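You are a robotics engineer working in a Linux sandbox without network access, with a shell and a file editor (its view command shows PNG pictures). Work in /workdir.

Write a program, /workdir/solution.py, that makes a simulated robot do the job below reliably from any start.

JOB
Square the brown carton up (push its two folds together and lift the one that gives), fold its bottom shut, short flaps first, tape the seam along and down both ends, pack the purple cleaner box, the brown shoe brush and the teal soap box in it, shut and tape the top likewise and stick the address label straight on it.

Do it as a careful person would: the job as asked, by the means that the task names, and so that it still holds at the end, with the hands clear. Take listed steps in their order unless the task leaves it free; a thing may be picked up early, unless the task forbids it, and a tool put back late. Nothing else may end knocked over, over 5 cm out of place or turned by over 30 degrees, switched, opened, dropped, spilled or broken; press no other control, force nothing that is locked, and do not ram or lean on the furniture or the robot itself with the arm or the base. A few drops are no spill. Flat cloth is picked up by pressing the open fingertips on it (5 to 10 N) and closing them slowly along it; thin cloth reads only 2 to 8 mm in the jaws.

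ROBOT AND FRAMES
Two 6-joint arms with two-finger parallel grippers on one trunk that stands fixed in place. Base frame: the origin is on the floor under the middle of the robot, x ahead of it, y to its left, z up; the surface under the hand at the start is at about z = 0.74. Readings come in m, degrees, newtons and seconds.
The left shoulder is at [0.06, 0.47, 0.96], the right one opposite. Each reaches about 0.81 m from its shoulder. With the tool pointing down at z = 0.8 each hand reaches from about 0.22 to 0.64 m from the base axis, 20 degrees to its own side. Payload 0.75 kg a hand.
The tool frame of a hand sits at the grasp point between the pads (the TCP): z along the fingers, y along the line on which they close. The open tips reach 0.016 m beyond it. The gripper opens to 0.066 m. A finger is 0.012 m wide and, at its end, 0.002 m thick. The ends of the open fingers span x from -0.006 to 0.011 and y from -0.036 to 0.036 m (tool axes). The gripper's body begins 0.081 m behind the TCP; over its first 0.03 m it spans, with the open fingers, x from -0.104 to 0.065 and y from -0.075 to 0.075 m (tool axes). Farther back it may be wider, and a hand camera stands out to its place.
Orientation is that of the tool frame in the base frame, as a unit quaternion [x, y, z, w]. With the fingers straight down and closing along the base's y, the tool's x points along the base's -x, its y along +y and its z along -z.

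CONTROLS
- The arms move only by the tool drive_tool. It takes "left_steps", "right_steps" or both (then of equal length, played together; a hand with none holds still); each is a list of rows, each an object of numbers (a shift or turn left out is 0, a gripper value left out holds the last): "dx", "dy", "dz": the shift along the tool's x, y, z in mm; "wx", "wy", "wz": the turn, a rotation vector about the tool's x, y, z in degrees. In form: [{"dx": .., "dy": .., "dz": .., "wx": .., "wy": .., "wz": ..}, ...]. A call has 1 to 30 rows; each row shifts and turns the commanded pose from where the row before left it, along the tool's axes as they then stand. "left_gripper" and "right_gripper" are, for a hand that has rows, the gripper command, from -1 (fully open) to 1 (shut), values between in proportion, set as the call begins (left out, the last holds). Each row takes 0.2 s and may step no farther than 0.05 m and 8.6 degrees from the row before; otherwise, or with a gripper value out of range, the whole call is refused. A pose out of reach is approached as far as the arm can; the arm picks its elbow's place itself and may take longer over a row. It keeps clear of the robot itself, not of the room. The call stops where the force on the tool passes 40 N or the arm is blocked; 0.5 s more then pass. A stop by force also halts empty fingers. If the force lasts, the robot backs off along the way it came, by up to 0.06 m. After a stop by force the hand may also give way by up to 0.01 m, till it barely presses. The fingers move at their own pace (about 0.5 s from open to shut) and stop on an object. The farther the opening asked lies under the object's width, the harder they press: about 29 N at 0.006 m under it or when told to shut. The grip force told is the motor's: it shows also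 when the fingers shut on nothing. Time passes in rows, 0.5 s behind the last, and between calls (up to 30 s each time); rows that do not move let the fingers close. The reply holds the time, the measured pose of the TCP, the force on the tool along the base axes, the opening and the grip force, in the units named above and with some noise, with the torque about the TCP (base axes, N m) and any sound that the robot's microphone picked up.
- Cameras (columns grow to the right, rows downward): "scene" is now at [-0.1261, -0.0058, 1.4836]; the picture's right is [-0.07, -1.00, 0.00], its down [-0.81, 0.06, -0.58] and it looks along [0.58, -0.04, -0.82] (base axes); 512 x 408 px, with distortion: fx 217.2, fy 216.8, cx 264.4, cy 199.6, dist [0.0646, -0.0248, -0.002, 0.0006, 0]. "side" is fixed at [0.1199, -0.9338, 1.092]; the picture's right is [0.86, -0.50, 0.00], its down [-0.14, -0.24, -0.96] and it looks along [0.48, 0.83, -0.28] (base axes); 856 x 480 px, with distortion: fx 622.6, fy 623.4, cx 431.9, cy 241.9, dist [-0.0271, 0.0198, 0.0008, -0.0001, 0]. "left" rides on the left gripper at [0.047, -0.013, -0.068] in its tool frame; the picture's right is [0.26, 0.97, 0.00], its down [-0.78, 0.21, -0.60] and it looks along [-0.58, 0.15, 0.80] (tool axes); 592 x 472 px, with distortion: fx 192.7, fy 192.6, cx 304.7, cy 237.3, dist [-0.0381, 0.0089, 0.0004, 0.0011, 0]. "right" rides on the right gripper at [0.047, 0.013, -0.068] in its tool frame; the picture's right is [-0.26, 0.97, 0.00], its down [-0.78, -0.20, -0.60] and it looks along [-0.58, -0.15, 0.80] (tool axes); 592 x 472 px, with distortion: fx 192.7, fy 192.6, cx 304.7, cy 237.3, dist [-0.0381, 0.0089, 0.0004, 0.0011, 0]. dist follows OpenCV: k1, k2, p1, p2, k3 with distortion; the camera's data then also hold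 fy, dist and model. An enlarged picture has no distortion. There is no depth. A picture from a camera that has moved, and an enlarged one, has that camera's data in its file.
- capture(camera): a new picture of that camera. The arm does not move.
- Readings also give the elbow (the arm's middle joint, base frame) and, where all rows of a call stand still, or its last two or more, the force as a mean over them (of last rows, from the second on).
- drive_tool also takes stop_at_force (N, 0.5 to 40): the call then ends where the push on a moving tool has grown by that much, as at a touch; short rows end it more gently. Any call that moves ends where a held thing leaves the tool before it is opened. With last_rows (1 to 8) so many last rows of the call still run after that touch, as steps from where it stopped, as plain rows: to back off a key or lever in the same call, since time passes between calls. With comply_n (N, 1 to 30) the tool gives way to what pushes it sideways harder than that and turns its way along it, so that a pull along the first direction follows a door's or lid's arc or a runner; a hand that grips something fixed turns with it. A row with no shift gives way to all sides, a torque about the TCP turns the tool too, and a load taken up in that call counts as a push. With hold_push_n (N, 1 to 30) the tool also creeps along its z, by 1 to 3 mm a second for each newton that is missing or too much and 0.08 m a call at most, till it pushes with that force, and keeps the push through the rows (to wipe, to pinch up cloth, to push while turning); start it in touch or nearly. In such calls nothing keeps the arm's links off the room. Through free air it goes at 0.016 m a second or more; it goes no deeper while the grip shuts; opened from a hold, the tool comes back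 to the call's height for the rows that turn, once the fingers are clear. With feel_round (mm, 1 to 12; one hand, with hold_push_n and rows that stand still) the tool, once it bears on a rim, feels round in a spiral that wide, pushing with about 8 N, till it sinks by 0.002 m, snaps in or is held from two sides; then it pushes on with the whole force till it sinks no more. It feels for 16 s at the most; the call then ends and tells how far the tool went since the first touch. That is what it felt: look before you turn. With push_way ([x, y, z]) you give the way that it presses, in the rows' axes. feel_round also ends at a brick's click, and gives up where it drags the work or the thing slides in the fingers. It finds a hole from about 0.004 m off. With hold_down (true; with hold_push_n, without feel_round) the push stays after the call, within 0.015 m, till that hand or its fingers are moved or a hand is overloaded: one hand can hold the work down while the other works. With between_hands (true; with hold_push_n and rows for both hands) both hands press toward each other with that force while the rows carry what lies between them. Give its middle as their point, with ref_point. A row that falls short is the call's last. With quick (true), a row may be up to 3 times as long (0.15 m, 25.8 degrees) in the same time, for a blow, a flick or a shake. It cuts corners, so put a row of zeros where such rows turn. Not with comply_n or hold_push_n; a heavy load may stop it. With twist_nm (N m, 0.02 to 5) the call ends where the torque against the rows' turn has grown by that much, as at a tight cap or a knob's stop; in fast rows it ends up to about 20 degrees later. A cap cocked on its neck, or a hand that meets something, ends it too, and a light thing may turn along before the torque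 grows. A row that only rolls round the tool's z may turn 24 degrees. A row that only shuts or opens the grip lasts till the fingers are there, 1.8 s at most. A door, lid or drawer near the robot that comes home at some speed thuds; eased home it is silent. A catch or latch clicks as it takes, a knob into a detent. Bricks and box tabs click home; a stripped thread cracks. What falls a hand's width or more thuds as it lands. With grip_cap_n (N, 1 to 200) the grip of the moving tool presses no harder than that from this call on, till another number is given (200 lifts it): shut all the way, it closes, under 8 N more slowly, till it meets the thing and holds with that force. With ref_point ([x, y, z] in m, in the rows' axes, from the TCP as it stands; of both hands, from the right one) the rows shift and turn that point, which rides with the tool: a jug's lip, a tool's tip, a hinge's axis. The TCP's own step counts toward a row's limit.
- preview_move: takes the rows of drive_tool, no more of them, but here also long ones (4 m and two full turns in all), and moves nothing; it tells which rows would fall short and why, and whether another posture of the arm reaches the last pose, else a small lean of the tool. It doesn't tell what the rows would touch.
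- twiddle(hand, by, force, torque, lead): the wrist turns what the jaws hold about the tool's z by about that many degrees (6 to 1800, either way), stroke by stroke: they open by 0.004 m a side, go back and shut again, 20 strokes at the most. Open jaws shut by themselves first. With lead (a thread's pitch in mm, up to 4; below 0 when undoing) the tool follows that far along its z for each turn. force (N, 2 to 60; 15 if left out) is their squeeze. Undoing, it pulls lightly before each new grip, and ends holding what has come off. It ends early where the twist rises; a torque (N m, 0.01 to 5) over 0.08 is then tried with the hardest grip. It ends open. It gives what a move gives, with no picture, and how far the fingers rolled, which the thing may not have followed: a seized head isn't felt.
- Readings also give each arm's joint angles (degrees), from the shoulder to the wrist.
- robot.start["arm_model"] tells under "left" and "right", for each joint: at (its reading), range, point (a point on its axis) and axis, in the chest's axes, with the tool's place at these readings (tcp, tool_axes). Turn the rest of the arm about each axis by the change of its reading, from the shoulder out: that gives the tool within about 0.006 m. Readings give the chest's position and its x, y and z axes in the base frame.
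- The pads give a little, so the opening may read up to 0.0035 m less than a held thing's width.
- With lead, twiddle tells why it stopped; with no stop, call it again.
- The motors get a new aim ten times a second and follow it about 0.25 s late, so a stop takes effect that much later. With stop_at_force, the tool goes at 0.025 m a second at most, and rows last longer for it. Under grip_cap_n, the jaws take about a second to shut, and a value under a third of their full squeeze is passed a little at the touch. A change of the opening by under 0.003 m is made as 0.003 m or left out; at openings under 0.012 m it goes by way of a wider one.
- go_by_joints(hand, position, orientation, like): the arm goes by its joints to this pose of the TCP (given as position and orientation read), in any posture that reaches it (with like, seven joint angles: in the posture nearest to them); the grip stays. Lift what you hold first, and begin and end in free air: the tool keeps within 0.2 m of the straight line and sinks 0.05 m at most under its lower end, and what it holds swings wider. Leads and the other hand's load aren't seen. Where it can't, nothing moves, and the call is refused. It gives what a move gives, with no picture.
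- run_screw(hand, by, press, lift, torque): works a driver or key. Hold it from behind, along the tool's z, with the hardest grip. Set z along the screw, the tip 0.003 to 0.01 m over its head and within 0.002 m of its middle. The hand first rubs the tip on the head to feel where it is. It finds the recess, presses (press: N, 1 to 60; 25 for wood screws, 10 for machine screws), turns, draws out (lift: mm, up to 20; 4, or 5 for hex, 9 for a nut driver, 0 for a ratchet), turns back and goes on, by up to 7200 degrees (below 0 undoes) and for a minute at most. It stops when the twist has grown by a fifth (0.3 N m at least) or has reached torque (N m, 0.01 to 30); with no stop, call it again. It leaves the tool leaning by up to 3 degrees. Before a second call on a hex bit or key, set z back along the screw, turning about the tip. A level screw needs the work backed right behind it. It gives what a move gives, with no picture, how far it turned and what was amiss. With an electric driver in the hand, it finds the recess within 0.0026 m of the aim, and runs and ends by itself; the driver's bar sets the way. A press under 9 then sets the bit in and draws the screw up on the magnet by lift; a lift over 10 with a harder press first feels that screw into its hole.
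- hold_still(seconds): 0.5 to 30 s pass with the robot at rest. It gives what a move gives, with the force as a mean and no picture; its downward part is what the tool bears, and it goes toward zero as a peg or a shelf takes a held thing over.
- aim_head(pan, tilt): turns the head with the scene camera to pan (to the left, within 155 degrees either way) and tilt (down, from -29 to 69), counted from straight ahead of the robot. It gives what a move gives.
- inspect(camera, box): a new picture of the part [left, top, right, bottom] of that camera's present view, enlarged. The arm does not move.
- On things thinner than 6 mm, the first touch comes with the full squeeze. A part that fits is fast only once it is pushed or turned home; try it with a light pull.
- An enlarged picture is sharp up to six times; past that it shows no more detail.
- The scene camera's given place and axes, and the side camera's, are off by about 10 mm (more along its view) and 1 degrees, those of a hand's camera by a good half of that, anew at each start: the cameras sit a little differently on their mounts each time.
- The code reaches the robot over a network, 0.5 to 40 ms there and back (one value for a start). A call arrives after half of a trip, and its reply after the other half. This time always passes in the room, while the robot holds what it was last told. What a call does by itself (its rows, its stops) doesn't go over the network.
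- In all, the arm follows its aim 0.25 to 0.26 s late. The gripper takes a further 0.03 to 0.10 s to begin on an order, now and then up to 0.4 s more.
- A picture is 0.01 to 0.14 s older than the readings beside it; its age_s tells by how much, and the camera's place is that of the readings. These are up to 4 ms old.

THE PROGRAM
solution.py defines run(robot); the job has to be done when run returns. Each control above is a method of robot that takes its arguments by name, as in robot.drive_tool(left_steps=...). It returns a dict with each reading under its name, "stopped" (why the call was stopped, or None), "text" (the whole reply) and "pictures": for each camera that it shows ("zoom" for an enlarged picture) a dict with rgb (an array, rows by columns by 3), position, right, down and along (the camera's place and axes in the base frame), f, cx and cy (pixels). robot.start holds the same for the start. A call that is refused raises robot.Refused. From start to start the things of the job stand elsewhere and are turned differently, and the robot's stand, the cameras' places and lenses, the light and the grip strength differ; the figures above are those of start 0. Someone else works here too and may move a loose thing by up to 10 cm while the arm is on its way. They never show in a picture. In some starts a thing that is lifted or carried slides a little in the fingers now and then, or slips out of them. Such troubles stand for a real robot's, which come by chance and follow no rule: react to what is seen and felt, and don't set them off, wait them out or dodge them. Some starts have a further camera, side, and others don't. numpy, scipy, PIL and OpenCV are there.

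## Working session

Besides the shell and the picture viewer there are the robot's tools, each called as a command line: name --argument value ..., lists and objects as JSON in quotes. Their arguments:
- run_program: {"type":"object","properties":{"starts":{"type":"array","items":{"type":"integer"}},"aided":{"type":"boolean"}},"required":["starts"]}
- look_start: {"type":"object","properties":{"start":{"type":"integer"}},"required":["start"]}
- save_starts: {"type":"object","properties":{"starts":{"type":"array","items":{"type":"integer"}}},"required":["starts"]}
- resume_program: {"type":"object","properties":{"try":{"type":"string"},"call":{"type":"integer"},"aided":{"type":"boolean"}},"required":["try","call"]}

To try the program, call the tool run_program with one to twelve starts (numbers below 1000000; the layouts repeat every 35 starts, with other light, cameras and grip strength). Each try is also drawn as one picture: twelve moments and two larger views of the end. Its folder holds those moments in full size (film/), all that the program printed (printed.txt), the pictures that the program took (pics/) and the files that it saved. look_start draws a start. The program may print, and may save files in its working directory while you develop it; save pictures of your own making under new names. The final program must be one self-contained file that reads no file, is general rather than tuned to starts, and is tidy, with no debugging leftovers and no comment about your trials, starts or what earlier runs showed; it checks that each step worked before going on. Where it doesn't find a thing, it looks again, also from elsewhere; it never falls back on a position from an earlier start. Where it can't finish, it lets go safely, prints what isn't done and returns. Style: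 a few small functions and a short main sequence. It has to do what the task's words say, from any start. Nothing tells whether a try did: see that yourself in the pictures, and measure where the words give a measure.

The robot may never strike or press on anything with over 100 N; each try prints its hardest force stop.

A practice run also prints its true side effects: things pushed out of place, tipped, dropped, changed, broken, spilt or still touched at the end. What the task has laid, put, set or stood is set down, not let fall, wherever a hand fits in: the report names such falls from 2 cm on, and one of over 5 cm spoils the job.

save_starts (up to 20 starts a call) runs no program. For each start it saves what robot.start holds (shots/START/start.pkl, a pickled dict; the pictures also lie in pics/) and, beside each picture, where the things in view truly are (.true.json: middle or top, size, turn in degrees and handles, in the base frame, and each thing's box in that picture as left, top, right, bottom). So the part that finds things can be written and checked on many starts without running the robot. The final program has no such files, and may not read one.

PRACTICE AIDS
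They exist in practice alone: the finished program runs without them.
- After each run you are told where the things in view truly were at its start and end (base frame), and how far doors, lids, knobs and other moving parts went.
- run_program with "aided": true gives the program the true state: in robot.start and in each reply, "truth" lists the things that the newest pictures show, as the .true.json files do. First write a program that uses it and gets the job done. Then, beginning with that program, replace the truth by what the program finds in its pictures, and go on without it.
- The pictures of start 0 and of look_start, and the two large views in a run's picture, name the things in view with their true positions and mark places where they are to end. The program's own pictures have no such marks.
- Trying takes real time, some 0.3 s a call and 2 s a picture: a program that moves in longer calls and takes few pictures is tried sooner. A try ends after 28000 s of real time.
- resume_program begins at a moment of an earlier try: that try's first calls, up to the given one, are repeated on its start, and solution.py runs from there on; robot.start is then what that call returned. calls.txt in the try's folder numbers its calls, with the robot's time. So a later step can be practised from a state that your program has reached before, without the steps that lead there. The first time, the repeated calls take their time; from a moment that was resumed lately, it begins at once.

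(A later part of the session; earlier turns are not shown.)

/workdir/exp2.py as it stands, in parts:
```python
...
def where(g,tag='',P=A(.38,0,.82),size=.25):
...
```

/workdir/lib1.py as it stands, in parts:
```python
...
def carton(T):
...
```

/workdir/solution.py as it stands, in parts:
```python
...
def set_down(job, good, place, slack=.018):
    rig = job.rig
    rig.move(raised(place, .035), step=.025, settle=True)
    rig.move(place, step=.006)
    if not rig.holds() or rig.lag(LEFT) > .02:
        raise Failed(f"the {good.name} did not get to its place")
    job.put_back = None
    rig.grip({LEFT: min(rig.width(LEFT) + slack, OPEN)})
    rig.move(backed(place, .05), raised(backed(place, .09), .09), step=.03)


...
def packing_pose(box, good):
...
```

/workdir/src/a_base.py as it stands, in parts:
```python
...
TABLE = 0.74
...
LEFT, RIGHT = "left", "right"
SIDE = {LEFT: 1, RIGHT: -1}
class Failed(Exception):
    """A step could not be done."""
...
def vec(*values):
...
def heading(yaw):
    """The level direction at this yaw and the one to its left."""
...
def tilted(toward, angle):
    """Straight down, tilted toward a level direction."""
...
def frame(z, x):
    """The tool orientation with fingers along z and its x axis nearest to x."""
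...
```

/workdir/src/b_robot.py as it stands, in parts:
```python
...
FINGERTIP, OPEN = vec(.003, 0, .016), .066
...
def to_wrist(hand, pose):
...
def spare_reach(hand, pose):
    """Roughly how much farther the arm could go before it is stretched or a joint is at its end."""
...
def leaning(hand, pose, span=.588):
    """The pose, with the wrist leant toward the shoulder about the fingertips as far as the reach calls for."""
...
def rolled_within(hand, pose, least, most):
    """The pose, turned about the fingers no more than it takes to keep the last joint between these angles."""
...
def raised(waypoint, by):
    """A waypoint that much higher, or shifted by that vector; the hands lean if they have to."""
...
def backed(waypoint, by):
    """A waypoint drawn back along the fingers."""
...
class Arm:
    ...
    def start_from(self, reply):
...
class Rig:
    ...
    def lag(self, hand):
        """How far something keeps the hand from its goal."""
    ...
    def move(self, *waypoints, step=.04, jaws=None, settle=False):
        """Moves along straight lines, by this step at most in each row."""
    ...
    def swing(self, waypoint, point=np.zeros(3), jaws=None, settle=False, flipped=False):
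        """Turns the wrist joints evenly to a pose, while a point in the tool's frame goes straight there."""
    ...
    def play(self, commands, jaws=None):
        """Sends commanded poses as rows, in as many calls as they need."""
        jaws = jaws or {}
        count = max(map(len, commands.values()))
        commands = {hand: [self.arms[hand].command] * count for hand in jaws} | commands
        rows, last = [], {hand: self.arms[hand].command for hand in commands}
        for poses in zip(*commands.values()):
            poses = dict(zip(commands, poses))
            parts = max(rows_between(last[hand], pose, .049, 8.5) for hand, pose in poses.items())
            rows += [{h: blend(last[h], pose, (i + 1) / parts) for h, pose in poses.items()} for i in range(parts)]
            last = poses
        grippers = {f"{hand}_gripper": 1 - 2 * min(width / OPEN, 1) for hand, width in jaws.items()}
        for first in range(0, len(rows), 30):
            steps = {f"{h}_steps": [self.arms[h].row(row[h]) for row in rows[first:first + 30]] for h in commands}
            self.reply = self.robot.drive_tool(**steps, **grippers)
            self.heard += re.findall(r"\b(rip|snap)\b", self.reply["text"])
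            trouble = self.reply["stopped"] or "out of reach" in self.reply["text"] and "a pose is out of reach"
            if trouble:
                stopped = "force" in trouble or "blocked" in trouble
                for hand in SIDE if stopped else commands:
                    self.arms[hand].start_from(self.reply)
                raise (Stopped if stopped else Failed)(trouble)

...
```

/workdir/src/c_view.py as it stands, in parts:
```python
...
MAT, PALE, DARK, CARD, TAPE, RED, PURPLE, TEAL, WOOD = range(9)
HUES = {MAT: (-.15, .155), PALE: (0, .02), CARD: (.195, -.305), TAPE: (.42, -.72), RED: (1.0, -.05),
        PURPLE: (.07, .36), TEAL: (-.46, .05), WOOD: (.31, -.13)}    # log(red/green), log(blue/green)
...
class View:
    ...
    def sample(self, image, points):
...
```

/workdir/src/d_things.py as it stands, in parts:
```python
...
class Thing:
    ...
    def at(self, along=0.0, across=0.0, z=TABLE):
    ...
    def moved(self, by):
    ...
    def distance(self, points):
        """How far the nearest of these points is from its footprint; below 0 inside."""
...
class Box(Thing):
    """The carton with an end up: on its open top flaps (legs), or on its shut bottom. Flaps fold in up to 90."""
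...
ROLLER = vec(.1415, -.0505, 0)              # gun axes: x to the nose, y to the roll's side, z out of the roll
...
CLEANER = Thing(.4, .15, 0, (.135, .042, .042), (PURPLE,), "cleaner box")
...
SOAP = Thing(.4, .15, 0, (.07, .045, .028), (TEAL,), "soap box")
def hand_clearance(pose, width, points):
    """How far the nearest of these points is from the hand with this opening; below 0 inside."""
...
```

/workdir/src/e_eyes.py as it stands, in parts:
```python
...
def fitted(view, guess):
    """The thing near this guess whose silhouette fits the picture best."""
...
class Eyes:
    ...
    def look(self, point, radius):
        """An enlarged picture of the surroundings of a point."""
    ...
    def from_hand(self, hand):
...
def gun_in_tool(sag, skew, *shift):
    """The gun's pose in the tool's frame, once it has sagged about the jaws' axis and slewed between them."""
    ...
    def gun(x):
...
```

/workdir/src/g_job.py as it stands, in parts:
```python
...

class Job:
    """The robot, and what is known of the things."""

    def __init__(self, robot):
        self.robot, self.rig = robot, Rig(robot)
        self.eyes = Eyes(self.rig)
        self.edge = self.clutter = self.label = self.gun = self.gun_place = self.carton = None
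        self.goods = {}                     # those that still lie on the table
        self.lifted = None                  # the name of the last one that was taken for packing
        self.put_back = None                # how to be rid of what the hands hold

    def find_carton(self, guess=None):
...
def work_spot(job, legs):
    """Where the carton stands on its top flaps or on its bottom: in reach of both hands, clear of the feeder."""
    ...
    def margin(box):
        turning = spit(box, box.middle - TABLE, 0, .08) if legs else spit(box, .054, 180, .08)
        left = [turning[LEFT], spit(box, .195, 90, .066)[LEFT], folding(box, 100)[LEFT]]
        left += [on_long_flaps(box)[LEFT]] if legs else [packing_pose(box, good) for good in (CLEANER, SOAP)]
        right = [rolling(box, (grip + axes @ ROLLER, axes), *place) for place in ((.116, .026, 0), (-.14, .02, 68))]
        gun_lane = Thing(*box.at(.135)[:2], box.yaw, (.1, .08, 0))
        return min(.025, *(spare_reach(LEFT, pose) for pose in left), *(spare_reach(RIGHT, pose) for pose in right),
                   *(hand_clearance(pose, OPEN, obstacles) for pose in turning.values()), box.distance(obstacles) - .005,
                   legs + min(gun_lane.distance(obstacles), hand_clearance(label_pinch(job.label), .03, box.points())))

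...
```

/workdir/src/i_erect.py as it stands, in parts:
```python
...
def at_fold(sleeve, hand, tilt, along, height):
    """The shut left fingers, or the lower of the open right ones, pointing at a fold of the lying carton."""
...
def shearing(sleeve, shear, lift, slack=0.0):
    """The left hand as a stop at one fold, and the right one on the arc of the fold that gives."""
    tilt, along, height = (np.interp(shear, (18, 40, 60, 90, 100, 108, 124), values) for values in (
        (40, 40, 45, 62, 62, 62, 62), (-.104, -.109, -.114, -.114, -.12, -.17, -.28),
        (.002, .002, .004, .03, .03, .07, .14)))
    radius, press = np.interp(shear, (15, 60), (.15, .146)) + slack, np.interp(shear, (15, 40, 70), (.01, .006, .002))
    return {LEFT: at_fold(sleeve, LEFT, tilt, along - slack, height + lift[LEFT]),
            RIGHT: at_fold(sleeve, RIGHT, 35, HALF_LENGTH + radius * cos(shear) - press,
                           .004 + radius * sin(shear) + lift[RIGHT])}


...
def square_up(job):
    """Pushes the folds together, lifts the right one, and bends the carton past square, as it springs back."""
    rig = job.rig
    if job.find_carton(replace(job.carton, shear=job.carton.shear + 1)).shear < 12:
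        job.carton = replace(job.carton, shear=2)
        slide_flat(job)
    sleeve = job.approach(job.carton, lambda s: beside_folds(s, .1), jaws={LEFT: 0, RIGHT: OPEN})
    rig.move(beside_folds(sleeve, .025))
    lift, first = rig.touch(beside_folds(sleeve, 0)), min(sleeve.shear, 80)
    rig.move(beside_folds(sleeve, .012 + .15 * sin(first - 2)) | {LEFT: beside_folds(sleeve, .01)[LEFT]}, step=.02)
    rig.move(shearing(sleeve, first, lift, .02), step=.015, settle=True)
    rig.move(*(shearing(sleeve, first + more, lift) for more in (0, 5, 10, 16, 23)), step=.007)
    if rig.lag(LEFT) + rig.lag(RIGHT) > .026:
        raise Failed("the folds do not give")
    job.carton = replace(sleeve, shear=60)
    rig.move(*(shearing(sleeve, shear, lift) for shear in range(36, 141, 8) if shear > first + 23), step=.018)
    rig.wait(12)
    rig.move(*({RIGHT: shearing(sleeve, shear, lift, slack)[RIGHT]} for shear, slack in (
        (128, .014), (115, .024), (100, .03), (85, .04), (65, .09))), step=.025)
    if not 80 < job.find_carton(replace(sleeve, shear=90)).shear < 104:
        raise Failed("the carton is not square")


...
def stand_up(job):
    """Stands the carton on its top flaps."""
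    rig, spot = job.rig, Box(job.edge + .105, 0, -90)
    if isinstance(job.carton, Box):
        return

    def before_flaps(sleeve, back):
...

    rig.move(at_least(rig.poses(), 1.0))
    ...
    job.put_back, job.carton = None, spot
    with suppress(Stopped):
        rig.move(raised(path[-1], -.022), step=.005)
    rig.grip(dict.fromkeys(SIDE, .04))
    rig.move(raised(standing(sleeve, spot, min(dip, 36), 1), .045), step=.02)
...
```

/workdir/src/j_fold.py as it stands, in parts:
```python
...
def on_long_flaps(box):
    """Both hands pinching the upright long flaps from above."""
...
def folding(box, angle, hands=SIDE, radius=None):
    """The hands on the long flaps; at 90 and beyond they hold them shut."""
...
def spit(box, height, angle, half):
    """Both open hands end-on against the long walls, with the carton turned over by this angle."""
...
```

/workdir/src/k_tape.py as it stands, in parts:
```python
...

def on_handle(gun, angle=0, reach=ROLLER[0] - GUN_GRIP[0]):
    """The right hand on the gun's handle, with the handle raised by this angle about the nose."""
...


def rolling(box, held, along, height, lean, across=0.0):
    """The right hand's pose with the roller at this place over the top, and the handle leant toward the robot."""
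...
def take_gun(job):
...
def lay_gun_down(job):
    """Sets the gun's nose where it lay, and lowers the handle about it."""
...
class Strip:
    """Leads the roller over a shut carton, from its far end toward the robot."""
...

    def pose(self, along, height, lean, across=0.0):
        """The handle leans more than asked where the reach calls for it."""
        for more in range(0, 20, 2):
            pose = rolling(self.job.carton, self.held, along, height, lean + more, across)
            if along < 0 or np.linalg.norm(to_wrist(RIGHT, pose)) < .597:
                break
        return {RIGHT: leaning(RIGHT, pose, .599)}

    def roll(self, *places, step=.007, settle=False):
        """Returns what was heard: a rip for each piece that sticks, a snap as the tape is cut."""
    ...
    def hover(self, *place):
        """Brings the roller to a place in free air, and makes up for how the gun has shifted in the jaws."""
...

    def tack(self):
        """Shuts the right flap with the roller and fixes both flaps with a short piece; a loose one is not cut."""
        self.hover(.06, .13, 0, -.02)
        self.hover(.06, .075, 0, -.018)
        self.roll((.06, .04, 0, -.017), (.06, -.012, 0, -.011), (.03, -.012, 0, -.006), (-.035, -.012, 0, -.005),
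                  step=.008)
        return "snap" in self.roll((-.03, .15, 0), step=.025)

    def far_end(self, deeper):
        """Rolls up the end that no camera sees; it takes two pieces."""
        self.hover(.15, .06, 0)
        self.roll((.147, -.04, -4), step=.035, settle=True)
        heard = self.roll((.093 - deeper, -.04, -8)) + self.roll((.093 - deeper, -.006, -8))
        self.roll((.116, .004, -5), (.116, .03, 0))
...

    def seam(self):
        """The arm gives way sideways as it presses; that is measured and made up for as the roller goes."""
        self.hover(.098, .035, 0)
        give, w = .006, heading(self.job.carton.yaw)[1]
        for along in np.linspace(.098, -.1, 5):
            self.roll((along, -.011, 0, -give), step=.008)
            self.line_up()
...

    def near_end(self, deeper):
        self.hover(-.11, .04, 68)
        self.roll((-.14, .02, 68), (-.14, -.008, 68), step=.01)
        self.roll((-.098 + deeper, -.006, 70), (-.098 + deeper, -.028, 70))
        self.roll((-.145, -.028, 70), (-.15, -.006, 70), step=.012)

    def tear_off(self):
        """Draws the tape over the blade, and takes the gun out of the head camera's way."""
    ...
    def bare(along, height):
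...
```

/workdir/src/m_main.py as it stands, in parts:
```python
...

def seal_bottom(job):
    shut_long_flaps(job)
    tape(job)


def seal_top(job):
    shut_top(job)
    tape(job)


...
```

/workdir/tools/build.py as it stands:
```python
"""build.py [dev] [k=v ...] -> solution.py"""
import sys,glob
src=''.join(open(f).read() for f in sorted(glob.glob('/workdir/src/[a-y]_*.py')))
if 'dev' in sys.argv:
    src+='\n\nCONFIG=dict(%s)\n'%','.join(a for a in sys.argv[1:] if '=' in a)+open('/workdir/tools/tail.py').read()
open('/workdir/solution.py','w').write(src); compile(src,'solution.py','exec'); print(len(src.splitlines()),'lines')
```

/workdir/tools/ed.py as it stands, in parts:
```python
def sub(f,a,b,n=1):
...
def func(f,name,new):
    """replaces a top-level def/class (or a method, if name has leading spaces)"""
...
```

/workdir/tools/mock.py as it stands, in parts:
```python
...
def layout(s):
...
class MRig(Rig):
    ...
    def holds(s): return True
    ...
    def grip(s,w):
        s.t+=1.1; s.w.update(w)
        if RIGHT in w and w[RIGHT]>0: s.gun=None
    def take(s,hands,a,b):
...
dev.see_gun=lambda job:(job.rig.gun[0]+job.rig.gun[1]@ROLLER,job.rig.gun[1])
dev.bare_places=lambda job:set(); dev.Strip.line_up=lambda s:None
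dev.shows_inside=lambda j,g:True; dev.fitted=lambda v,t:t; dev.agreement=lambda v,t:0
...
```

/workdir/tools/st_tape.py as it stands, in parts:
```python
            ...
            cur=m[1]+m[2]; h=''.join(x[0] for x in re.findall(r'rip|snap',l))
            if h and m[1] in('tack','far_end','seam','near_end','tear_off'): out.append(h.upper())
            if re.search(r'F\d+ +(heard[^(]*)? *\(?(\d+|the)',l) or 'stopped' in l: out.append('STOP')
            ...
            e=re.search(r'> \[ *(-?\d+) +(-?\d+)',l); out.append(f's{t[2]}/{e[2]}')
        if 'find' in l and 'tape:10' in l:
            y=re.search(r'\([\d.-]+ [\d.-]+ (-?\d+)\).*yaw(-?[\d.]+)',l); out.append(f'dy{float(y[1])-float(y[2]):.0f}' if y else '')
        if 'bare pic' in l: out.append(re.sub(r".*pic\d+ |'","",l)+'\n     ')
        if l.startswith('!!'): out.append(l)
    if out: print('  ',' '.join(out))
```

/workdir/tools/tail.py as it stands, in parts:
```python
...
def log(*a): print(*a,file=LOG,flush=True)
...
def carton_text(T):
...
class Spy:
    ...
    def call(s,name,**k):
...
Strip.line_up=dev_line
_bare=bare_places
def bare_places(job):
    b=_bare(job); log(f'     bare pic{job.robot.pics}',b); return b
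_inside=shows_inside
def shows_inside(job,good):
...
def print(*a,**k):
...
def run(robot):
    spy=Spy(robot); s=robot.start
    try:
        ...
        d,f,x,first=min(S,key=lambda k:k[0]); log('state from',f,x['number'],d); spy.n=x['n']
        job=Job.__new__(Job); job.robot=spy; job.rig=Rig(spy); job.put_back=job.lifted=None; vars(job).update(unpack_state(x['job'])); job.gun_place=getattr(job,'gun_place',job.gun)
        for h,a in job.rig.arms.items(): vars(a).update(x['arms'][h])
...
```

```bash
cd /workdir/tools; cat > e1.py <<'E'
from ed import *
sub('b_','''                stopped = "force" in trouble or "blocked" in trouble
                for hand in SIDE if stopped else commands:
                    self.arms[hand].start_from(self.reply)
                raise (Stopped if stopped else Failed)(trouble)''','''                for hand in SIDE if self.reply["stopped"] else commands:
                    self.arms[hand].start_from(self.reply)
                raise (Stopped if "force" in trouble or "blocked" in trouble else Failed)(trouble)''')
func('k_','    tack','''
    def tack(self):
        """Shuts the right flap with the roller, and fixes both flaps with a short piece."""
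        self.hover(.06, .13, 0, -.02)
        self.hover(.06, .075, 0, -.013)
        self.roll((.06, .04, 0, -.013), (.06, .015, 0), (.06, -.012, 0, .002), (-.035, -.012, 0, .003), step=.008)
        self.roll((-.03, .15, 0), step=.025)
''')
sub('k_','''        give, w = .006, heading(self.job.carton.yaw)[1]
        for along in np.linspace(.098, -.1, 5):
            self.roll((along, -.011, 0, -give), step=.008)''','''        give, w = .006, heading(self.job.carton.yaw)[1]
        for along in np.linspace(.098, -.1, 5):
            self.roll((along, -.011, 0, np.interp(along, (.05, .098), (.006, .002)) - give), step=.008)''')
func('k_','    near_end','''
    def near_end(self, deeper):
        self.hover(-.11, .04, 68)
        self.roll((-.14, .02, 68), (-.14, -.006, 68, .004), step=.01)
        self.roll((-.098 + deeper, -.004, 70, .006), (-.098 + deeper, -.028, 70, .006))
        self.roll((-.145, -.028, 70), (-.15, -.006, 70), step=.012)
''')
func('k_','bare_places','''
def taped(view, box, places):
    """For each place on the seam's line, as (along, height): whether it is redder than the card beside it."""
    redness = np.where(np.isin(view.kind, (CARD, TAPE, WOOD)), view.hue[..., 0], np.nan)

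    def shown(along, height, acrosses, otherwise):
        points = np.array([box.at(along, across, box.top + height) for across in acrosses])
        return np.nanmedian(np.append(view.sample(redness, points), otherwise))

    return np.array([shown(*place, (.001, .005, .009, .013), 0) > shown(*place, BESIDE, HUES[CARD][0]) + .05
                     for place in places])


def head_sees(job, places):
    return taped(job.eyes.look(job.carton.at(z=job.carton.top), .2), job.carton, places)


def is_tacked(job):
    return head_sees(job, SEAM).sum() > 3


def behind(box):
    """The right hand beyond the far end, with its camera looking back between the open fingers."""
    u = heading(box.yaw)[0]
    pose = leaning(RIGHT, (box.at(.175, -.005, box.top + .005), frame(tilted(u, 12), u)))
    return {RIGHT: rolled_within(RIGHT, pose, -167, 167)}


def far_end_is_taped(job):
    rig, box = job.rig, job.find_carton()
    rig.swing(raised(behind(box), .1), jaws={RIGHT: OPEN})
    rig.move(behind(box), settle=True)
    view = job.eyes.from_hand(RIGHT)
    rig.move(raised(behind(box), .12))
    return taped(view, fitted(view, box), FAR_END).all()
''')
func('k_','tape','''
def lay_tape(job):
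    """Goes over what is bare till it is taped, pressing harder on the ends each time."""
    strip = Strip(job)
    for deeper in (0, .004, .008, .012):
        for _ in range(3):
            if not is_tacked(job):
                strip.tack()
        if not is_tacked(job):
            raise Failed("the tape does not take")
        job.find_carton(replace(job.carton, right=90))
        if "far end" in job.bare and (strip.far_end(deeper) or deeper):
            job.bare.remove("far end")
        if "seam" in job.bare:
            strip.seam()
        if "near end" in job.bare:
            strip.near_end(deeper)
        strip.tear_off()
        job.find_carton()
        job.bare -= {name for name, places in (("seam", SEAM), ("near end", NEAR_END)) if head_sees(job, places).all()}
        if not job.bare:
            return


def seal(job, shut):
    """Shuts the long flaps, and tapes the seam and both ends while the left hand holds the carton."""
    rig = job.rig
    if job.bare:
        shut(job)
        take_gun(job)
        job.find_carton()
        lay_tape(job)
        lay_gun_down(job)
        lifted = raised({LEFT: rig.pose(LEFT)}, .02)
        rig.move(lifted, raised(backed(lifted, .07), .02), step=.02)
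    if not far_end_is_taped(job):
        job.bare.add("far end")
    if job.bare:
        raise Failed("no tape on the " + " and the ".join(sorted(job.bare)))
    job.bare = set(STRIP)
''')
sub('k_','''def on_handle(''','''SEAM = [(along, 0) for along in np.linspace(-.096, .096, 17)]
NEAR_END, FAR_END = ([(along, -.012), (along, -.031)] for along in (-.114, .114))
BESIDE = (-.055, -.045, -.038, .038, .045, .055)


def on_handle(''')
sub('g_','''        self.put_back = None                # how''','''        self.bare = set(STRIP)              # what is still to be taped on the upper side
        self.put_back = None                # how''')
sub('g_','''class Job:''','''STRIP = ("far end", "seam", "near end")


class Job:''')
func('m_','seal_bottom','''
def seal_bottom(job):
    seal(job, shut_long_flaps)
''')
func('m_','seal_top','''
def seal_top(job):
    seal(job, shut_top)
''')
sub('i_','''    return {LEFT: at_fold(sleeve, LEFT, tilt, along - slack, height + lift[LEFT]),''','''    return {LEFT: at_fold(sleeve, LEFT, tilt, along, height + lift[LEFT]),''')
sub('i_','''    rig.move(shearing(sleeve, first, lift, .02), step=.015, settle=True)
''','''    sleeve = sleeve.moved(-heading(sleeve.yaw)[0] * .02)        # it is pushed up against the left hand
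    rig.move(shearing(sleeve, first, lift, .04), step=.015, settle=True)
''')
sub('i_','''(.002, .002, .004, .03, .03, .07, .14)''','''(.0025, .0025, .004, .03, .03, .07, .14)''')
sub('h_','''    rig.move(place, step=.006)
    if not rig.holds() or rig.lag(LEFT) > .02:''','''    with suppress(Stopped):
        rig.move(place, step=.006)
    if not rig.holds() or np.linalg.norm(rig.pose(LEFT)[0] - place[LEFT][0]) > .022:''')
s=open('tail.py').read()
a=s.index('_bare=bare_places'); b=s.index('_inside=shows_inside')
s=s[:a]+'''_taped=taped; TAPED=[]
def taped(view,box,places):
    b=_taped(view,box,places); spy=SPY[0]; hand=view.size[0]>550
    log(f'     bare pic{spy.pics if not hand else "cap%d"%spy.hp}',{id(SEAM):'seam',id(NEAR_END):'near',id(FAR_END):'far'}[id(places)],''.join('.#'[int(k)] for k in b))
    TAPED.append((hand,spy.pics,view.origin,view.axes,view.white,vars(box),places,b)); pickle.dump(TAPED,open('taped.pkl','wb')); return b
SPY=[]
def log_gun(job):
    spy=job.robot; job.eyes.look(vec(.45,-.2,TABLE),.6); k=spy.T.get('red tape gun')
    if not k and 'side' in spy.start['pictures']: spy.call('capture',camera='side'); k=spy.T.get('red tape gun')
    log(f'     GUN pic{spy.pics}',k and {a:b for a,b in k.items() if a in('centre','yaw','tilt','handles','size')},carton_text(spy.T))
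_letgo=let_go
def let_go(job):
    slipped=job.put_back and not job.rig.holds(); _letgo(job)
    if slipped: log_gun(job)
'''+s[b:]
s=s.replace("spy=Spy(robot); s=robot.start","spy=Spy(robot); s=robot.start; SPY.append(spy)").replace("job.put_back=job.lifted=None;","job.put_back=job.lifted=None; job.bare=set(STRIP);")
open('tail.py','w').write(s)
s=open('st_tape.py').read()
s=s.replace('''out.append(re.sub(r".*pic\\d+ |'","",l)+'\\n     ')''','''out.append(re.sub(r".*pic\\w+ |'","",l).replace('#'*17,'ALL').replace('.'*17,'0').replace('seam ','').replace(' ',':'))''').replace("'tape:10' in l","'lay_tape:9' in l")
s=s.replace("if l.startswith('!!'): out.append(l)","if l.startswith('!!'): out.append(l[:110]+'\\n     ')\n        if 'GUN' in l: out.append(l.strip()[:190]+'\\n     ')")
open('st_tape.py','w').write(s)
E
PYTHONPATH=. python e1.py; sed -n 60,100p mock.py | cut -c1-260; cat sm.py | cut -c1-250
```

```text
class MEyes:
    def find(s,g,reach=.3): return g
    def views(s,g): yield None
class MRobot:
    class Refused(Exception): pass
SAG=30
dev.see_gun=lambda job:(job.rig.gun[0]+job.rig.gun[1]@ROLLER,job.rig.gun[1])
dev.bare_places=lambda job:set(); dev.Strip.line_up=lambda s:None
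dev.shows_inside=lambda j,g:True; dev.fitted=lambda v,t:t; dev.agreement=lambda v,t:0
def att(job,step,*a): return step(job,*a)
dev.attempt=att
def go(s):
    o=layout(s); job=Job.__new__(Job); job.robot=MRobot; job.rig=MRig(o); job.rig.job=job; job.eyes=MEyes(); job.put_back=job.lifted=None
    job.carton=job.gun=job.clutter=None; job.goods={}
    for p in SHOWN: job.rig.swing({h:shown_pose(h,*p) for h in SIDE})
    job.rig.swing(REST)
    job.edge=o['edge']; job.label=o['label']; job.gun=job.gun_place=o['gun']; job.carton=o['card']; job.goods={g.name:o[g.name] for g in(CLEANER,BRUSH,SOAP)}
    job.clutter=np.vstack([cuboid(np.arange(.07,.33,.01)+job.edge,np.arange(.1,.36,.01)+o['y0'],(TABLE+.04,)),cuboid(np.arange(.2,.42,.01)+job.edge,np.arange(.55,.75,.01)+o['y0'],(TABLE+.04,))])
    job.err=None; job.spots=[]; job.times=[]; job.parked=None
    for name,step,*a in STEPS[1:]:
        try: step(job,*a)
        except Failed as e:
            import traceback; job.err=f"{name}: {e} @ "+' '.join(f'{f.name}:{f.lineno}' for f in traceback.extract_tb(e.__traceback__)[1:-1]); break
        job.times.append(round(job.rig.t))
        if step in(turn_to_work,turn_over): job.spots.append((round(float(job.carton.y),2),job.carton.yaw))
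        if step is clear_table: job.parked={k[:4]:(round(g.x,2),round(g.y,2),g.yaw) for k,g in job.goods.items()}
    return job
if __name__=='__main__':
    S=eval(sys.argv[1]) if len(sys.argv)>1 else range(35); flags=collections.defaultdict(list)
    if len(sys.argv)>3: SAG=float(sys.argv[3])
    import multiprocessing as mp
    def work(s):
        job=go(s); return (job.edge,job.label,job.gun,job.err,job.times,job.parked,job.rig.log,job.spots)
    for s,r in zip(S,mp.Pool(2).map(work,S)):
        job=Job.__new__(Job); job.rig=MEyes(); job.edge,job.label,job.gun,job.err,job.times,job.parked,job.rig.log,spots=r; print(s,job.edge,'sq %.2f'%squaring_spot(job).y,spots,job.err or job.times[-1],'drawn' if any('draw_out' in l[0] for l in job.rig.log) e
        for where,kind,n,m,q,t in job.rig.log:
            if len(sys.argv)>2 and sys.argv[2] in where: print('   ',where,kind,n,*[np.round(x).astype(int) for x in q.values()],{k:round(v*1000) for k,v in m.items() if v<.012})
            for k,v in m.items():
                if (where.split(':')[0],k[:-1]) in(('take_good','goods'),('slide_flat','table'),('feel_table','table'),('square_up','table'),('take_gun','gun'),('lay_gun_down','gun'),('draw_out','goods'),('set_down','goods')) and kind=='move': continue
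                if v<.004 and not(k.startswith('carton') and kind=='move'): flags[where,kind,k].append((s,round(v*1000)))
    if len(S)==1: print(job.times,job.parked)
"""sm.py RUN : one paragraph a start"""
import sys,glob,re,numpy as np
for d in sorted(glob.glob(f'/workdir/runs/{int(sys.argv[1]):03d}_start*')):
    L=open(d+'/log.txt').read().split('\n'); step=None; out=[]; n=0; edge=''
    for l in L:
        if l.startswith('== '): step=l.split()[1]
        m=re.match(r' *(\d+) +[\d.]+ ',l)
        if m: n=m.group(1)
        if l.startswith('fix'): edge=l.split('edge')[1][:6]
        if l.startswith('!!') and 'Not done' not in l: out.append(f'[{step}@{n}] {l[3:75]}')
        if 'bare pic' in l and 'set()' not in l: out.append(f'[{step}@{n}] '+l.strip())
        if 'Error' in l: out.append(l)
    end=next((l for l in L if l.startswith('END')),''); T={}
    for l in L[L.index(end):] if end else []:
        m=re.match(r' +([^:]+): (\{.*\})',l)
        if m: T[m.group(1)]=eval(m.group(2))
    y=re.search(r'yaw(-?[\d.]+)',end); lab=T.get('address label'); txt=''
    if lab and y:
        c=np.array(re.search(r'c\[(.*?)\]',end).group(1).split(),float); a=np.radians(float(y.group(1))); r=np.array(lab['centre'])-c
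        txt=f"label dyaw {(lab['yaw']-float(y.group(1)))%180-90:.0f} at {1e3*(r[0]*np.cos(a)+r[1]*np.sin(a)):.0f},{1e3*(r[1]*np.cos(a)-r[0]*np.sin(a)):.0f} z{lab.get('foot_top_z')}"
    print(d.split('_')[-1],'edge'+edge,'step',step,'GAVE UP' if any('Not done' in l for l in L) else '',' '.join(end.split()[1:3]),txt)
    for o in out: print('    ',o)
```

```bash
cd /workdir/tools; sed -i 's/^dev.bare_places=lambda job:set(); /dev.head_sees=lambda job,p:np.full(len(p),job.rig.tacked); dev.taped=lambda *a:np.ones(2,bool); _tack=Strip.tack; dev.Strip.tack=lambda s:(_tack(s),setattr(s.rig,"tacked",True)); /; s/job.carton=job.gun=job.clutter=None; job.goods={}/job.carton=job.gun=job.clutter=None; job.goods={}; job.bare=set(STRIP)/; s/        if RIGHT in w and w\[RIGHT\]>0: s.gun=None/        if RIGHT in w and w[RIGHT]>0: s.gun=None; s.tacked=False/; s/    def views(s,g): yield None/    def views(s,g): yield None\n    def from_hand(s,h): pass/' mock.py
cat > t30.py <<'E'
from mock import *
def mk(s):
    o=layout(s); job=Job.__new__(Job); job.edge=o['edge']; job.label=o['label']; job.gun=o['gun']; job.carton=o['card']; job.goods={}; job.clutter=np.zeros((0,3)); return job
grip, axes = gun_in_tool(40, 0, 0, 0, .006); held=(grip + axes @ ROLLER, axes)
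def parts(job,box,legs):
    obstacles = np.vstack([job.obstacles(job.carton), job.gun.points()])
    turning = spit(box, box.middle - TABLE, 0, .08) if legs else spit(box, .054, 180, .08)
    left = [turning[LEFT], spit(box, .195, 90, .066)[LEFT], folding(box, 100)[LEFT]]
    left += [on_long_flaps(box)[LEFT]] if legs else [packing_pose(box, good) for good in (CLEANER, SOAP)]
    right = [rolling(box, held, *place) for place in ((.116, .026, 0), (.126,-.02,-8),(-.14, .02, 68))]
    return np.round(1000*vec(*(spare_reach(LEFT, pose) for pose in left))).astype(int),np.round(1000*vec(*(spare_reach(RIGHT, pose) for pose in right))).astype(int),np.round(1000*vec(*(hand_clearance(pose, OPEN, obstacles) for pose in turning.values()), box.distance(obstacles))).astype(int)
if __name__=='__main__':
  for s in (6,12,24,26,28,29,31,32,0,3,5):
    job=mk(s)
    for legs in(True,False):
        b=work_spot(job,legs); print(s,job.edge,legs,f'{b.y:.2f}',b.yaw,*parts(job,b,legs))
  job=mk(6); print(job.label)
  for y in(-.11,-.09,-.07,-.05):
    for yaw in(-20,-28,-36,-44): print(y,yaw,*parts(job,Box(.33+.108,y,yaw),True),'|',*parts(job,Box(.33+.108,y,yaw,legs=False),False))
E
python t30.py
```

```text
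6 0.33 True 0.01 -28.0 [ 19  13  39 139] [ 6  4 40] [ 22  21 -73]
6 0.33 False 0.01 -16.0 [34 47 60 46 42] [  -2 -248   93] [ 35   9 -69]
12 0.28 True -0.09 -20.0 [36 36 43 89] [ 59  50 134] [ 14  29 -77]
12 0.28 False -0.05 -20.0 [33 46 56 34 31] [ 79  64 100] [ 14  19 -77]
24 0.28 True -0.09 -20.0 [36 36 43 89] [ 59  50 134] [ 14  35 -78]
24 0.28 False -0.05 -20.0 [33 46 56 34 31] [ 79  64 100] [ 14  22 -78]
26 0.28 True -0.07 -12.0 [53 58 78 97] [ 26  12 151] [ 42  -4 -76]
26 0.28 False -0.01 -16.0 [37 62 72 52 48] [47 30 97] [ 23   7 -76]
28 0.28 True 0.01 -20.0 [ 52  58  90 151] [17 12 90] [ 54  23 -48]
28 0.28 False 0.01 -12.0 [25 73 81 59 55] [ 23   4 101] [ 73   8 -43]
29 0.28 True 0.01 -20.0 [ 52  58  90 151] [17 12 90] [ 54  44 -55]
29 0.28 False 0.01 -12.0 [25 73 81 59 55] [ 23   4 101] [ 70  17 -51]
31 0.28 True 0.01 -16.0 [ 58  66  96 150] [   4 -248  107] [73 35 16]
31 0.28 False 0.01 -20.0 [42 58 72 61 56] [50 38 77] [60 23  8]
32 0.28 True 0.01 -20.0 [ 52  58  90 151] [17 12 90] [54  7 14]
32 0.28 False 0.01 -20.0 [42 58 72 61 56] [50 38 77] [55  7 14]
0 0.23 True 0.01 -12.0 [ 74  87 117 157] [ 26  19 113] [115  45  20]
0 0.23 False 0.01 -24.0 [32 68 82 72 67] [100  95  56] [87 47  8]
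3 0.23 True 0.01 -12.0 [ 74  87 117 157] [ 26  19 113] [ 66  -3 -29]
3 0.23 False 0.01 -12.0 [ 5 87 95 70 65] [60 45 95] [ 67   7 -29]
5 0.23000000000000004 True -0.05 -16.0 [ 62  71  95 135] [ 68  61 124] [  8  44 -75]
5 0.23000000000000004 False -0.05 -16.0 [25 71 76 46 43] [105  90 104] [ 14  22 -75]
Label(x=0.619, y=0.082, yaw=0.0, size=(0.09, 0.06, 0.075), colours=(1,), name='label')
-0.11 -20 [  11   -5 -248   51] [ 26  12 147] [  2   2 -79] | [   1   -5   -1 -248 -248] [ 59  38 124] [  9   9 -79]
-0.11 -28 [ -28 -248 -248   55] [ 51  44 122] [-17  21 -78] | [-248 -248 -248 -248 -248] [ 87  71 103] [ -6  12 -78]
-0.11 -36 [-248 -248 -248   55] [76 75 96] [-29  37 -79] | [-248 -248 -248 -248 -248] [113 104  80] [-23  22 -79]
-0.11 -44 [-248 -248 -248   50] [ 99 106  43] [-28  44 -76] | [-248 -248 -248 -248 -248] [138 130  53] [-23  22 -76]
-0.09 -20 [17  8  6 68] [ 19   7 139] [  8   5 -79] | [   7    8   12 -248 -248] [ 53  33 118] [  7   8 -79]
-0.09 -28 [ -12 -248 -248   71] [ 45  39 114] [-17  19 -77] | [ -23 -248 -248 -248 -248] [80 66 96] [ -6  12 -77]
-0.09 -36 [-248 -248 -248   70] [70 70 79] [-29  35 -78] | [-248 -248 -248 -248 -248] [107  99  72] [-23  22 -78]
-0.09 -44 [-248 -248 -248   65] [ 93 102  23] [-30  44 -79] | [-248 -248 -248 -248 -248] [132 127  34] [-29  23 -79]
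-0.07 -20 [22 16 19 84] [ 13   1 131] [ 12   3 -79] | [  12   16   25 -248 -248] [ 46  27 111] [  7   8 -79]
-0.07 -28 [  -3 -248 -248   87] [ 38  33 105] [-13  21 -79] | [ -13 -248    0 -248  -10] [73 60 88] [ -1  14 -79]
-0.07 -36 [-248 -248 -248   85] [63 65 59] [-29  35 -78] | [-248 -248 -248 -248   -8] [99 93 62] [-23  22 -78]
-0.07 -44 [-248 -248 -248   80] [86 96  4] [-30  45 -78] | [-248 -248 -248 -248   -8] [124 125  14] [-29  22 -78]
-0.05 -20 [27 23 31 99] [   5 -248  123] [ 17   2 -79] | [17 23 35  8 10] [ 38  20 104] [  7   9 -79]
-0.05 -28 [   4 -248    6  102] [31 27 96] [ -6  21 -78] | [  -5 -248   12   10   12] [65 53 80] [  2  12 -78]
-0.05 -36 [-248 -248 -248  100] [56 59 40] [-29  37 -79] | [-248 -248 -248   11   13] [92 87 51] [-17  22 -79]
-0.05 -44 [-248 -248 -248   94] [  78   90 -248] [-30  45 -76] | [-248 -248 -248   11   12] [ 116  120 -248] [-29  22 -76]
```

```bash
cd /workdir/tools; cat > e2.py <<'E'
from ed import *
func('k_','    pose','''
    def pose(self, along, height, lean, across=0.0):
        """The handle leans more than asked where the reach calls for it, as far as the roll clears the carton."""
        for angle in range(lean, max(lean, 8 if height < -.02 else 20) + 1):
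            pose = rolling(self.job.carton, self.held, along, height, angle, across)
            if np.linalg.norm(to_wrist(RIGHT, pose)) < .572:
                break
        return {RIGHT: leaning(RIGHT, pose, .599)}
''')
sub('k_','''(.147, -.04, -4), step=.035''','''(.147, -.036, -4), step=.035''')
sub('k_','''self.roll((.093 - deeper, -.04, -8)) + self.roll((.093 - deeper, -.006, -8))''','''self.roll((.093 - deeper, -.036, -8), (.093 - deeper, -.002, -8))''')
sub('g_','''        right = [rolling(box, (grip + axes @ ROLLER, axes), *place) for place in ((.116, .026, 0), (-.14, .02, 68))]''','''        right = [rolling(box, (grip + axes @ ROLLER, axes), *place) for place in ((.126, -.02, -4), (-.14, .02, 68))]''')
E
PYTHONPATH=. python e2.py; sed -i "s/job.carton=o\['card'\]; job.goods={}; job.clutter=np.zeros/job.carton=Box(0,0,0); job.goods={}; job.clutter=np.zeros/" t30.py; python t30.py | head -22; time python mock.py "range(35)" | cut -c1-200 | tail -62
```

```text
6 0.33 True -0.07 -20.0 [22 16 19 84] [ 13   1 131] [ 12 132  62]
6 0.33 False -0.01 -20.0 [24 33 48 37 34] [21  4 89] [ 19 142  26]
12 0.28 True -0.07 -16.0 [ 47  51  69 102] [ 39  28 139] [ 29  65 106]
12 0.28 False -0.05 -12.0 [35 63 66 31 28] [ 52  31 121] [29 42 83]
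24 0.28 True -0.07 -16.0 [ 47  51  69 102] [ 39  28 139] [ 29  62 106]
24 0.28 False -0.05 -12.0 [35 63 66 31 28] [ 52  31 121] [29 39 83]
26 0.28 True -0.07 -16.0 [ 47  51  69 102] [ 39  28 139] [ 29  67 138]
26 0.28 False -0.05 -12.0 [35 63 66 31 28] [ 52  31 121] [ 28  44 112]
28 0.28 True -0.09 -20.0 [36 36 43 89] [ 59  50 134] [32 75 49]
28 0.28 False -0.05 -20.0 [33 46 56 34 31] [ 79  64 100] [29 79 24]
29 0.28 True -0.09 -16.0 [43 46 55 85] [ 46  34 144] [27 65 32]
29 0.28 False -0.07 -16.0 [36 51 55 15 17] [ 74  55 117] [20 44 26]
31 0.28 True -0.09 -20.0 [36 36 43 89] [ 59  50 134] [ 39 124  59]
31 0.28 False -0.05 -20.0 [33 46 56 34 31] [ 79  64 100] [ 39 128  40]
32 0.28 True -0.09 -20.0 [36 36 43 89] [ 59  50 134] [ 43 164  79]
32 0.28 False -0.05 -20.0 [33 46 56 34 31] [ 79  64 100] [ 40 168  55]
0 0.23 True -0.09 -20.0 [ 50  55  77 107] [ 96  92 124] [ 68 124  92]
0 0.23 False -0.05 -20.0 [35 64 72 47 44] [118 107  94] [ 78 128  83]
3 0.23 True -0.09 -20.0 [ 50  55  77 107] [ 96  92 124] [35 78 71]
3 0.23 False -0.07 -16.0 [30 67 71 35 33] [114  98 111] [34 51 50]
5 0.23000000000000004 True -0.07 -20.0 [ 54  60  84 124] [ 88  85 119] [ 53  37 135]
5 0.23000000000000004 False -0.01 -20.0 [27 71 82 64 60] [98 88 79] [ 51  26 134]
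0 0.23 sq -0.11 [(-0.09, np.float64(-20.0)), (-0.09, np.float64(-24.0))] 668 
1 0.23 sq 0.03 [(-0.09, np.float64(-20.0)), (-0.05, np.float64(-20.0))] 661 
2 0.23 sq -0.07 [(-0.07, np.float64(-12.0)), (-0.09, np.float64(-16.0))] 684 drawn
3 0.23 sq -0.11 [(-0.09, np.float64(-20.0)), (-0.07, np.float64(-20.0))] 670 
4 0.23 sq -0.11 [(-0.09, np.float64(-20.0)), (-0.07, np.float64(-20.0))] 674 
5 0.23000000000000004 sq 0.03 [(-0.07, np.float64(-20.0)), (-0.01, np.float64(-20.0))] 651 
6 0.33 sq -0.11 [(-0.07, np.float64(-20.0)), (-0.01, np.float64(-20.0))] 682 drawn
7 0.23000000000000004 sq -0.02 [(-0.09, np.float64(-20.0)), (-0.05, np.float64(-20.0))] 682 drawn
8 0.23 sq -0.05 [(-0.09, np.float64(-20.0)), (-0.05, np.float64(-20.0))] 661 
9 0.23 sq -0.11 [(-0.09, np.float64(-20.0)), (-0.07, np.float64(-20.0))] 665 
10 0.23 sq -0.11 [(-0.07, np.float64(-20.0)), (-0.05, np.float64(-16.0))] 685 drawn
11 0.23 sq 0.02 [(-0.09, np.float64(-20.0)), (-0.03, np.float64(-20.0))] 640 
12 0.28 sq -0.09 [(-0.07, np.float64(-16.0)), (-0.05, np.float64(-12.0))] 677 drawn
13 0.23 sq -0.05 [(-0.09, np.float64(-20.0)), (-0.05, np.float64(-20.0))] 675 
14 0.23 sq -0.11 [(-0.09, np.float64(-20.0)), (-0.07, np.float64(-20.0))] 671 
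15 0.23 sq 0.01 [(-0.09, np.float64(-20.0)), (-0.05, np.float64(-20.0))] 648 
16 0.23 sq -0.11 [(-0.09, np.float64(-20.0)), (-0.07, np.float64(-20.0))] 667 
17 0.23 sq -0.08 [(-0.09, np.float64(-16.0)), (-0.07, np.float64(-16.0))] 672 
18 0.23 sq -0.02 [(-0.09, np.float64(-16.0)), (-0.05, np.float64(-16.0))] 647 
19 0.23000000000000004 sq -0.11 [(-0.09, np.float64(-20.0)), (-0.07, np.float64(-16.0))] 676 
20 0.23 sq -0.11 [(-0.09, np.float64(-20.0)), (-0.07, np.float64(-20.0))] 673 
21 0.23 sq -0.06 [(-0.05, np.float64(-20.0)), (-0.05, np.float64(-16.0))] 678 
22 0.23 sq -0.11 [(-0.09, np.float64(-20.0)), (-0.09, np.float64(-20.0))] 667 
23 0.23 sq -0.11 [(-0.09, np.float64(-20.0)), (-0.03, np.float64(-20.0))] 675 
24 0.28 sq -0.06 [(-0.07, np.float64(-16.0)), (-0.05, np.float64(-12.0))] 665 
25 0.23 sq -0.11 [(-0.07, np.float64(-20.0)), (-0.05, np.float64(-16.0))] 673 
26 0.28 sq -0.05 [(-0.07, np.float64(-16.0)), (-0.05, np.float64(-12.0))] 665 
27 0.23 sq 0.01 [(-0.09, np.float64(-20.0)), (-0.03, np.float64(-20.0))] 659 drawn
28 0.28 sq -0.11 [(-0.09, np.float64(-20.0)), (-0.05, np.float64(-20.0))] 671 
29 0.28 sq -0.09 [(-0.09, np.float64(-16.0)), (-0.07, np.float64(-16.0))] 687 drawn
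30 0.23 sq -0.11 [(-0.09, np.float64(-20.0)), (-0.07, np.float64(-20.0))] 683 drawn
31 0.28 sq -0.11 [(-0.09, np.float64(-20.0)), (-0.05, np.float64(-20.0))] 670 
32 0.28 sq -0.11 [(-0.09, np.float64(-20.0)), (-0.05, np.float64(-20.0))] 673 
33 0.23 sq -0.11 [(-0.07, np.float64(-20.0)), (-0.05, np.float64(-16.0))] 683 drawn
34 0.23 sq -0.11 [(-0.09, np.float64(-20.0)), (-0.09, np.float64(-24.0))] 673 
touch:24 move tablel 35 [(0, -1), (1, -1), (2, -1)]
touch:24 move tabler 35 [(0, -1), (1, -1), (2, -1)]
square_up:74 move clutterl 4 [(0, 2), (22, 2), (16, 4)]
hold_shut:90 move stepr 11 [(0, 1), (34, 1), (5, 2)]
take_label:27 swing hands 5 [(14, -2), (34, 1), (20, 2)]
lay_label:52 swing hands 35 [(11, -8), (23, -8), (27, -8)]
lay_label:57 move hands 35 [(0, 2), (1, 2), (2, 2)]
touch:24 move goodsl 9 [(2, 0), (6, 0), (7, 0)]
take_gun:38 move leafletG 4 [(2, -5), (2, -5), (17, -2)]
lay_gun_down:52 move leafletG 2 [(2, 1), (2, 1)]
shut_top:208 move hands 1 [(6, 4)]
take_good:59 move feederl 2 [(23, 3), (20, 4)]
take_label:22 move clutterl 1 [(21, 2)]
take_label:23 move clutterl 1 [(21, 2)]
set_down:70 move limitl 1 [(29, 4)]
real	2m21.894s
user	4m6.517s
sys	0m0.326s
```

```bash
cd /workdir/tools
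python build.py dev 'snap="far_end near_end tack"' tries=4 && python fake.py 5 x 2>&1 | tail -5 | cut -c1-200
```

```text
2083 lines
park: the cleaner box did not get to its place
park: the cleaner box did not get to its place
park: the cleaner box did not get to its place
park: the cleaner box did not get to its place
Not done: clear the work place; square the carton up; stand it on its top flaps; fold the 
```

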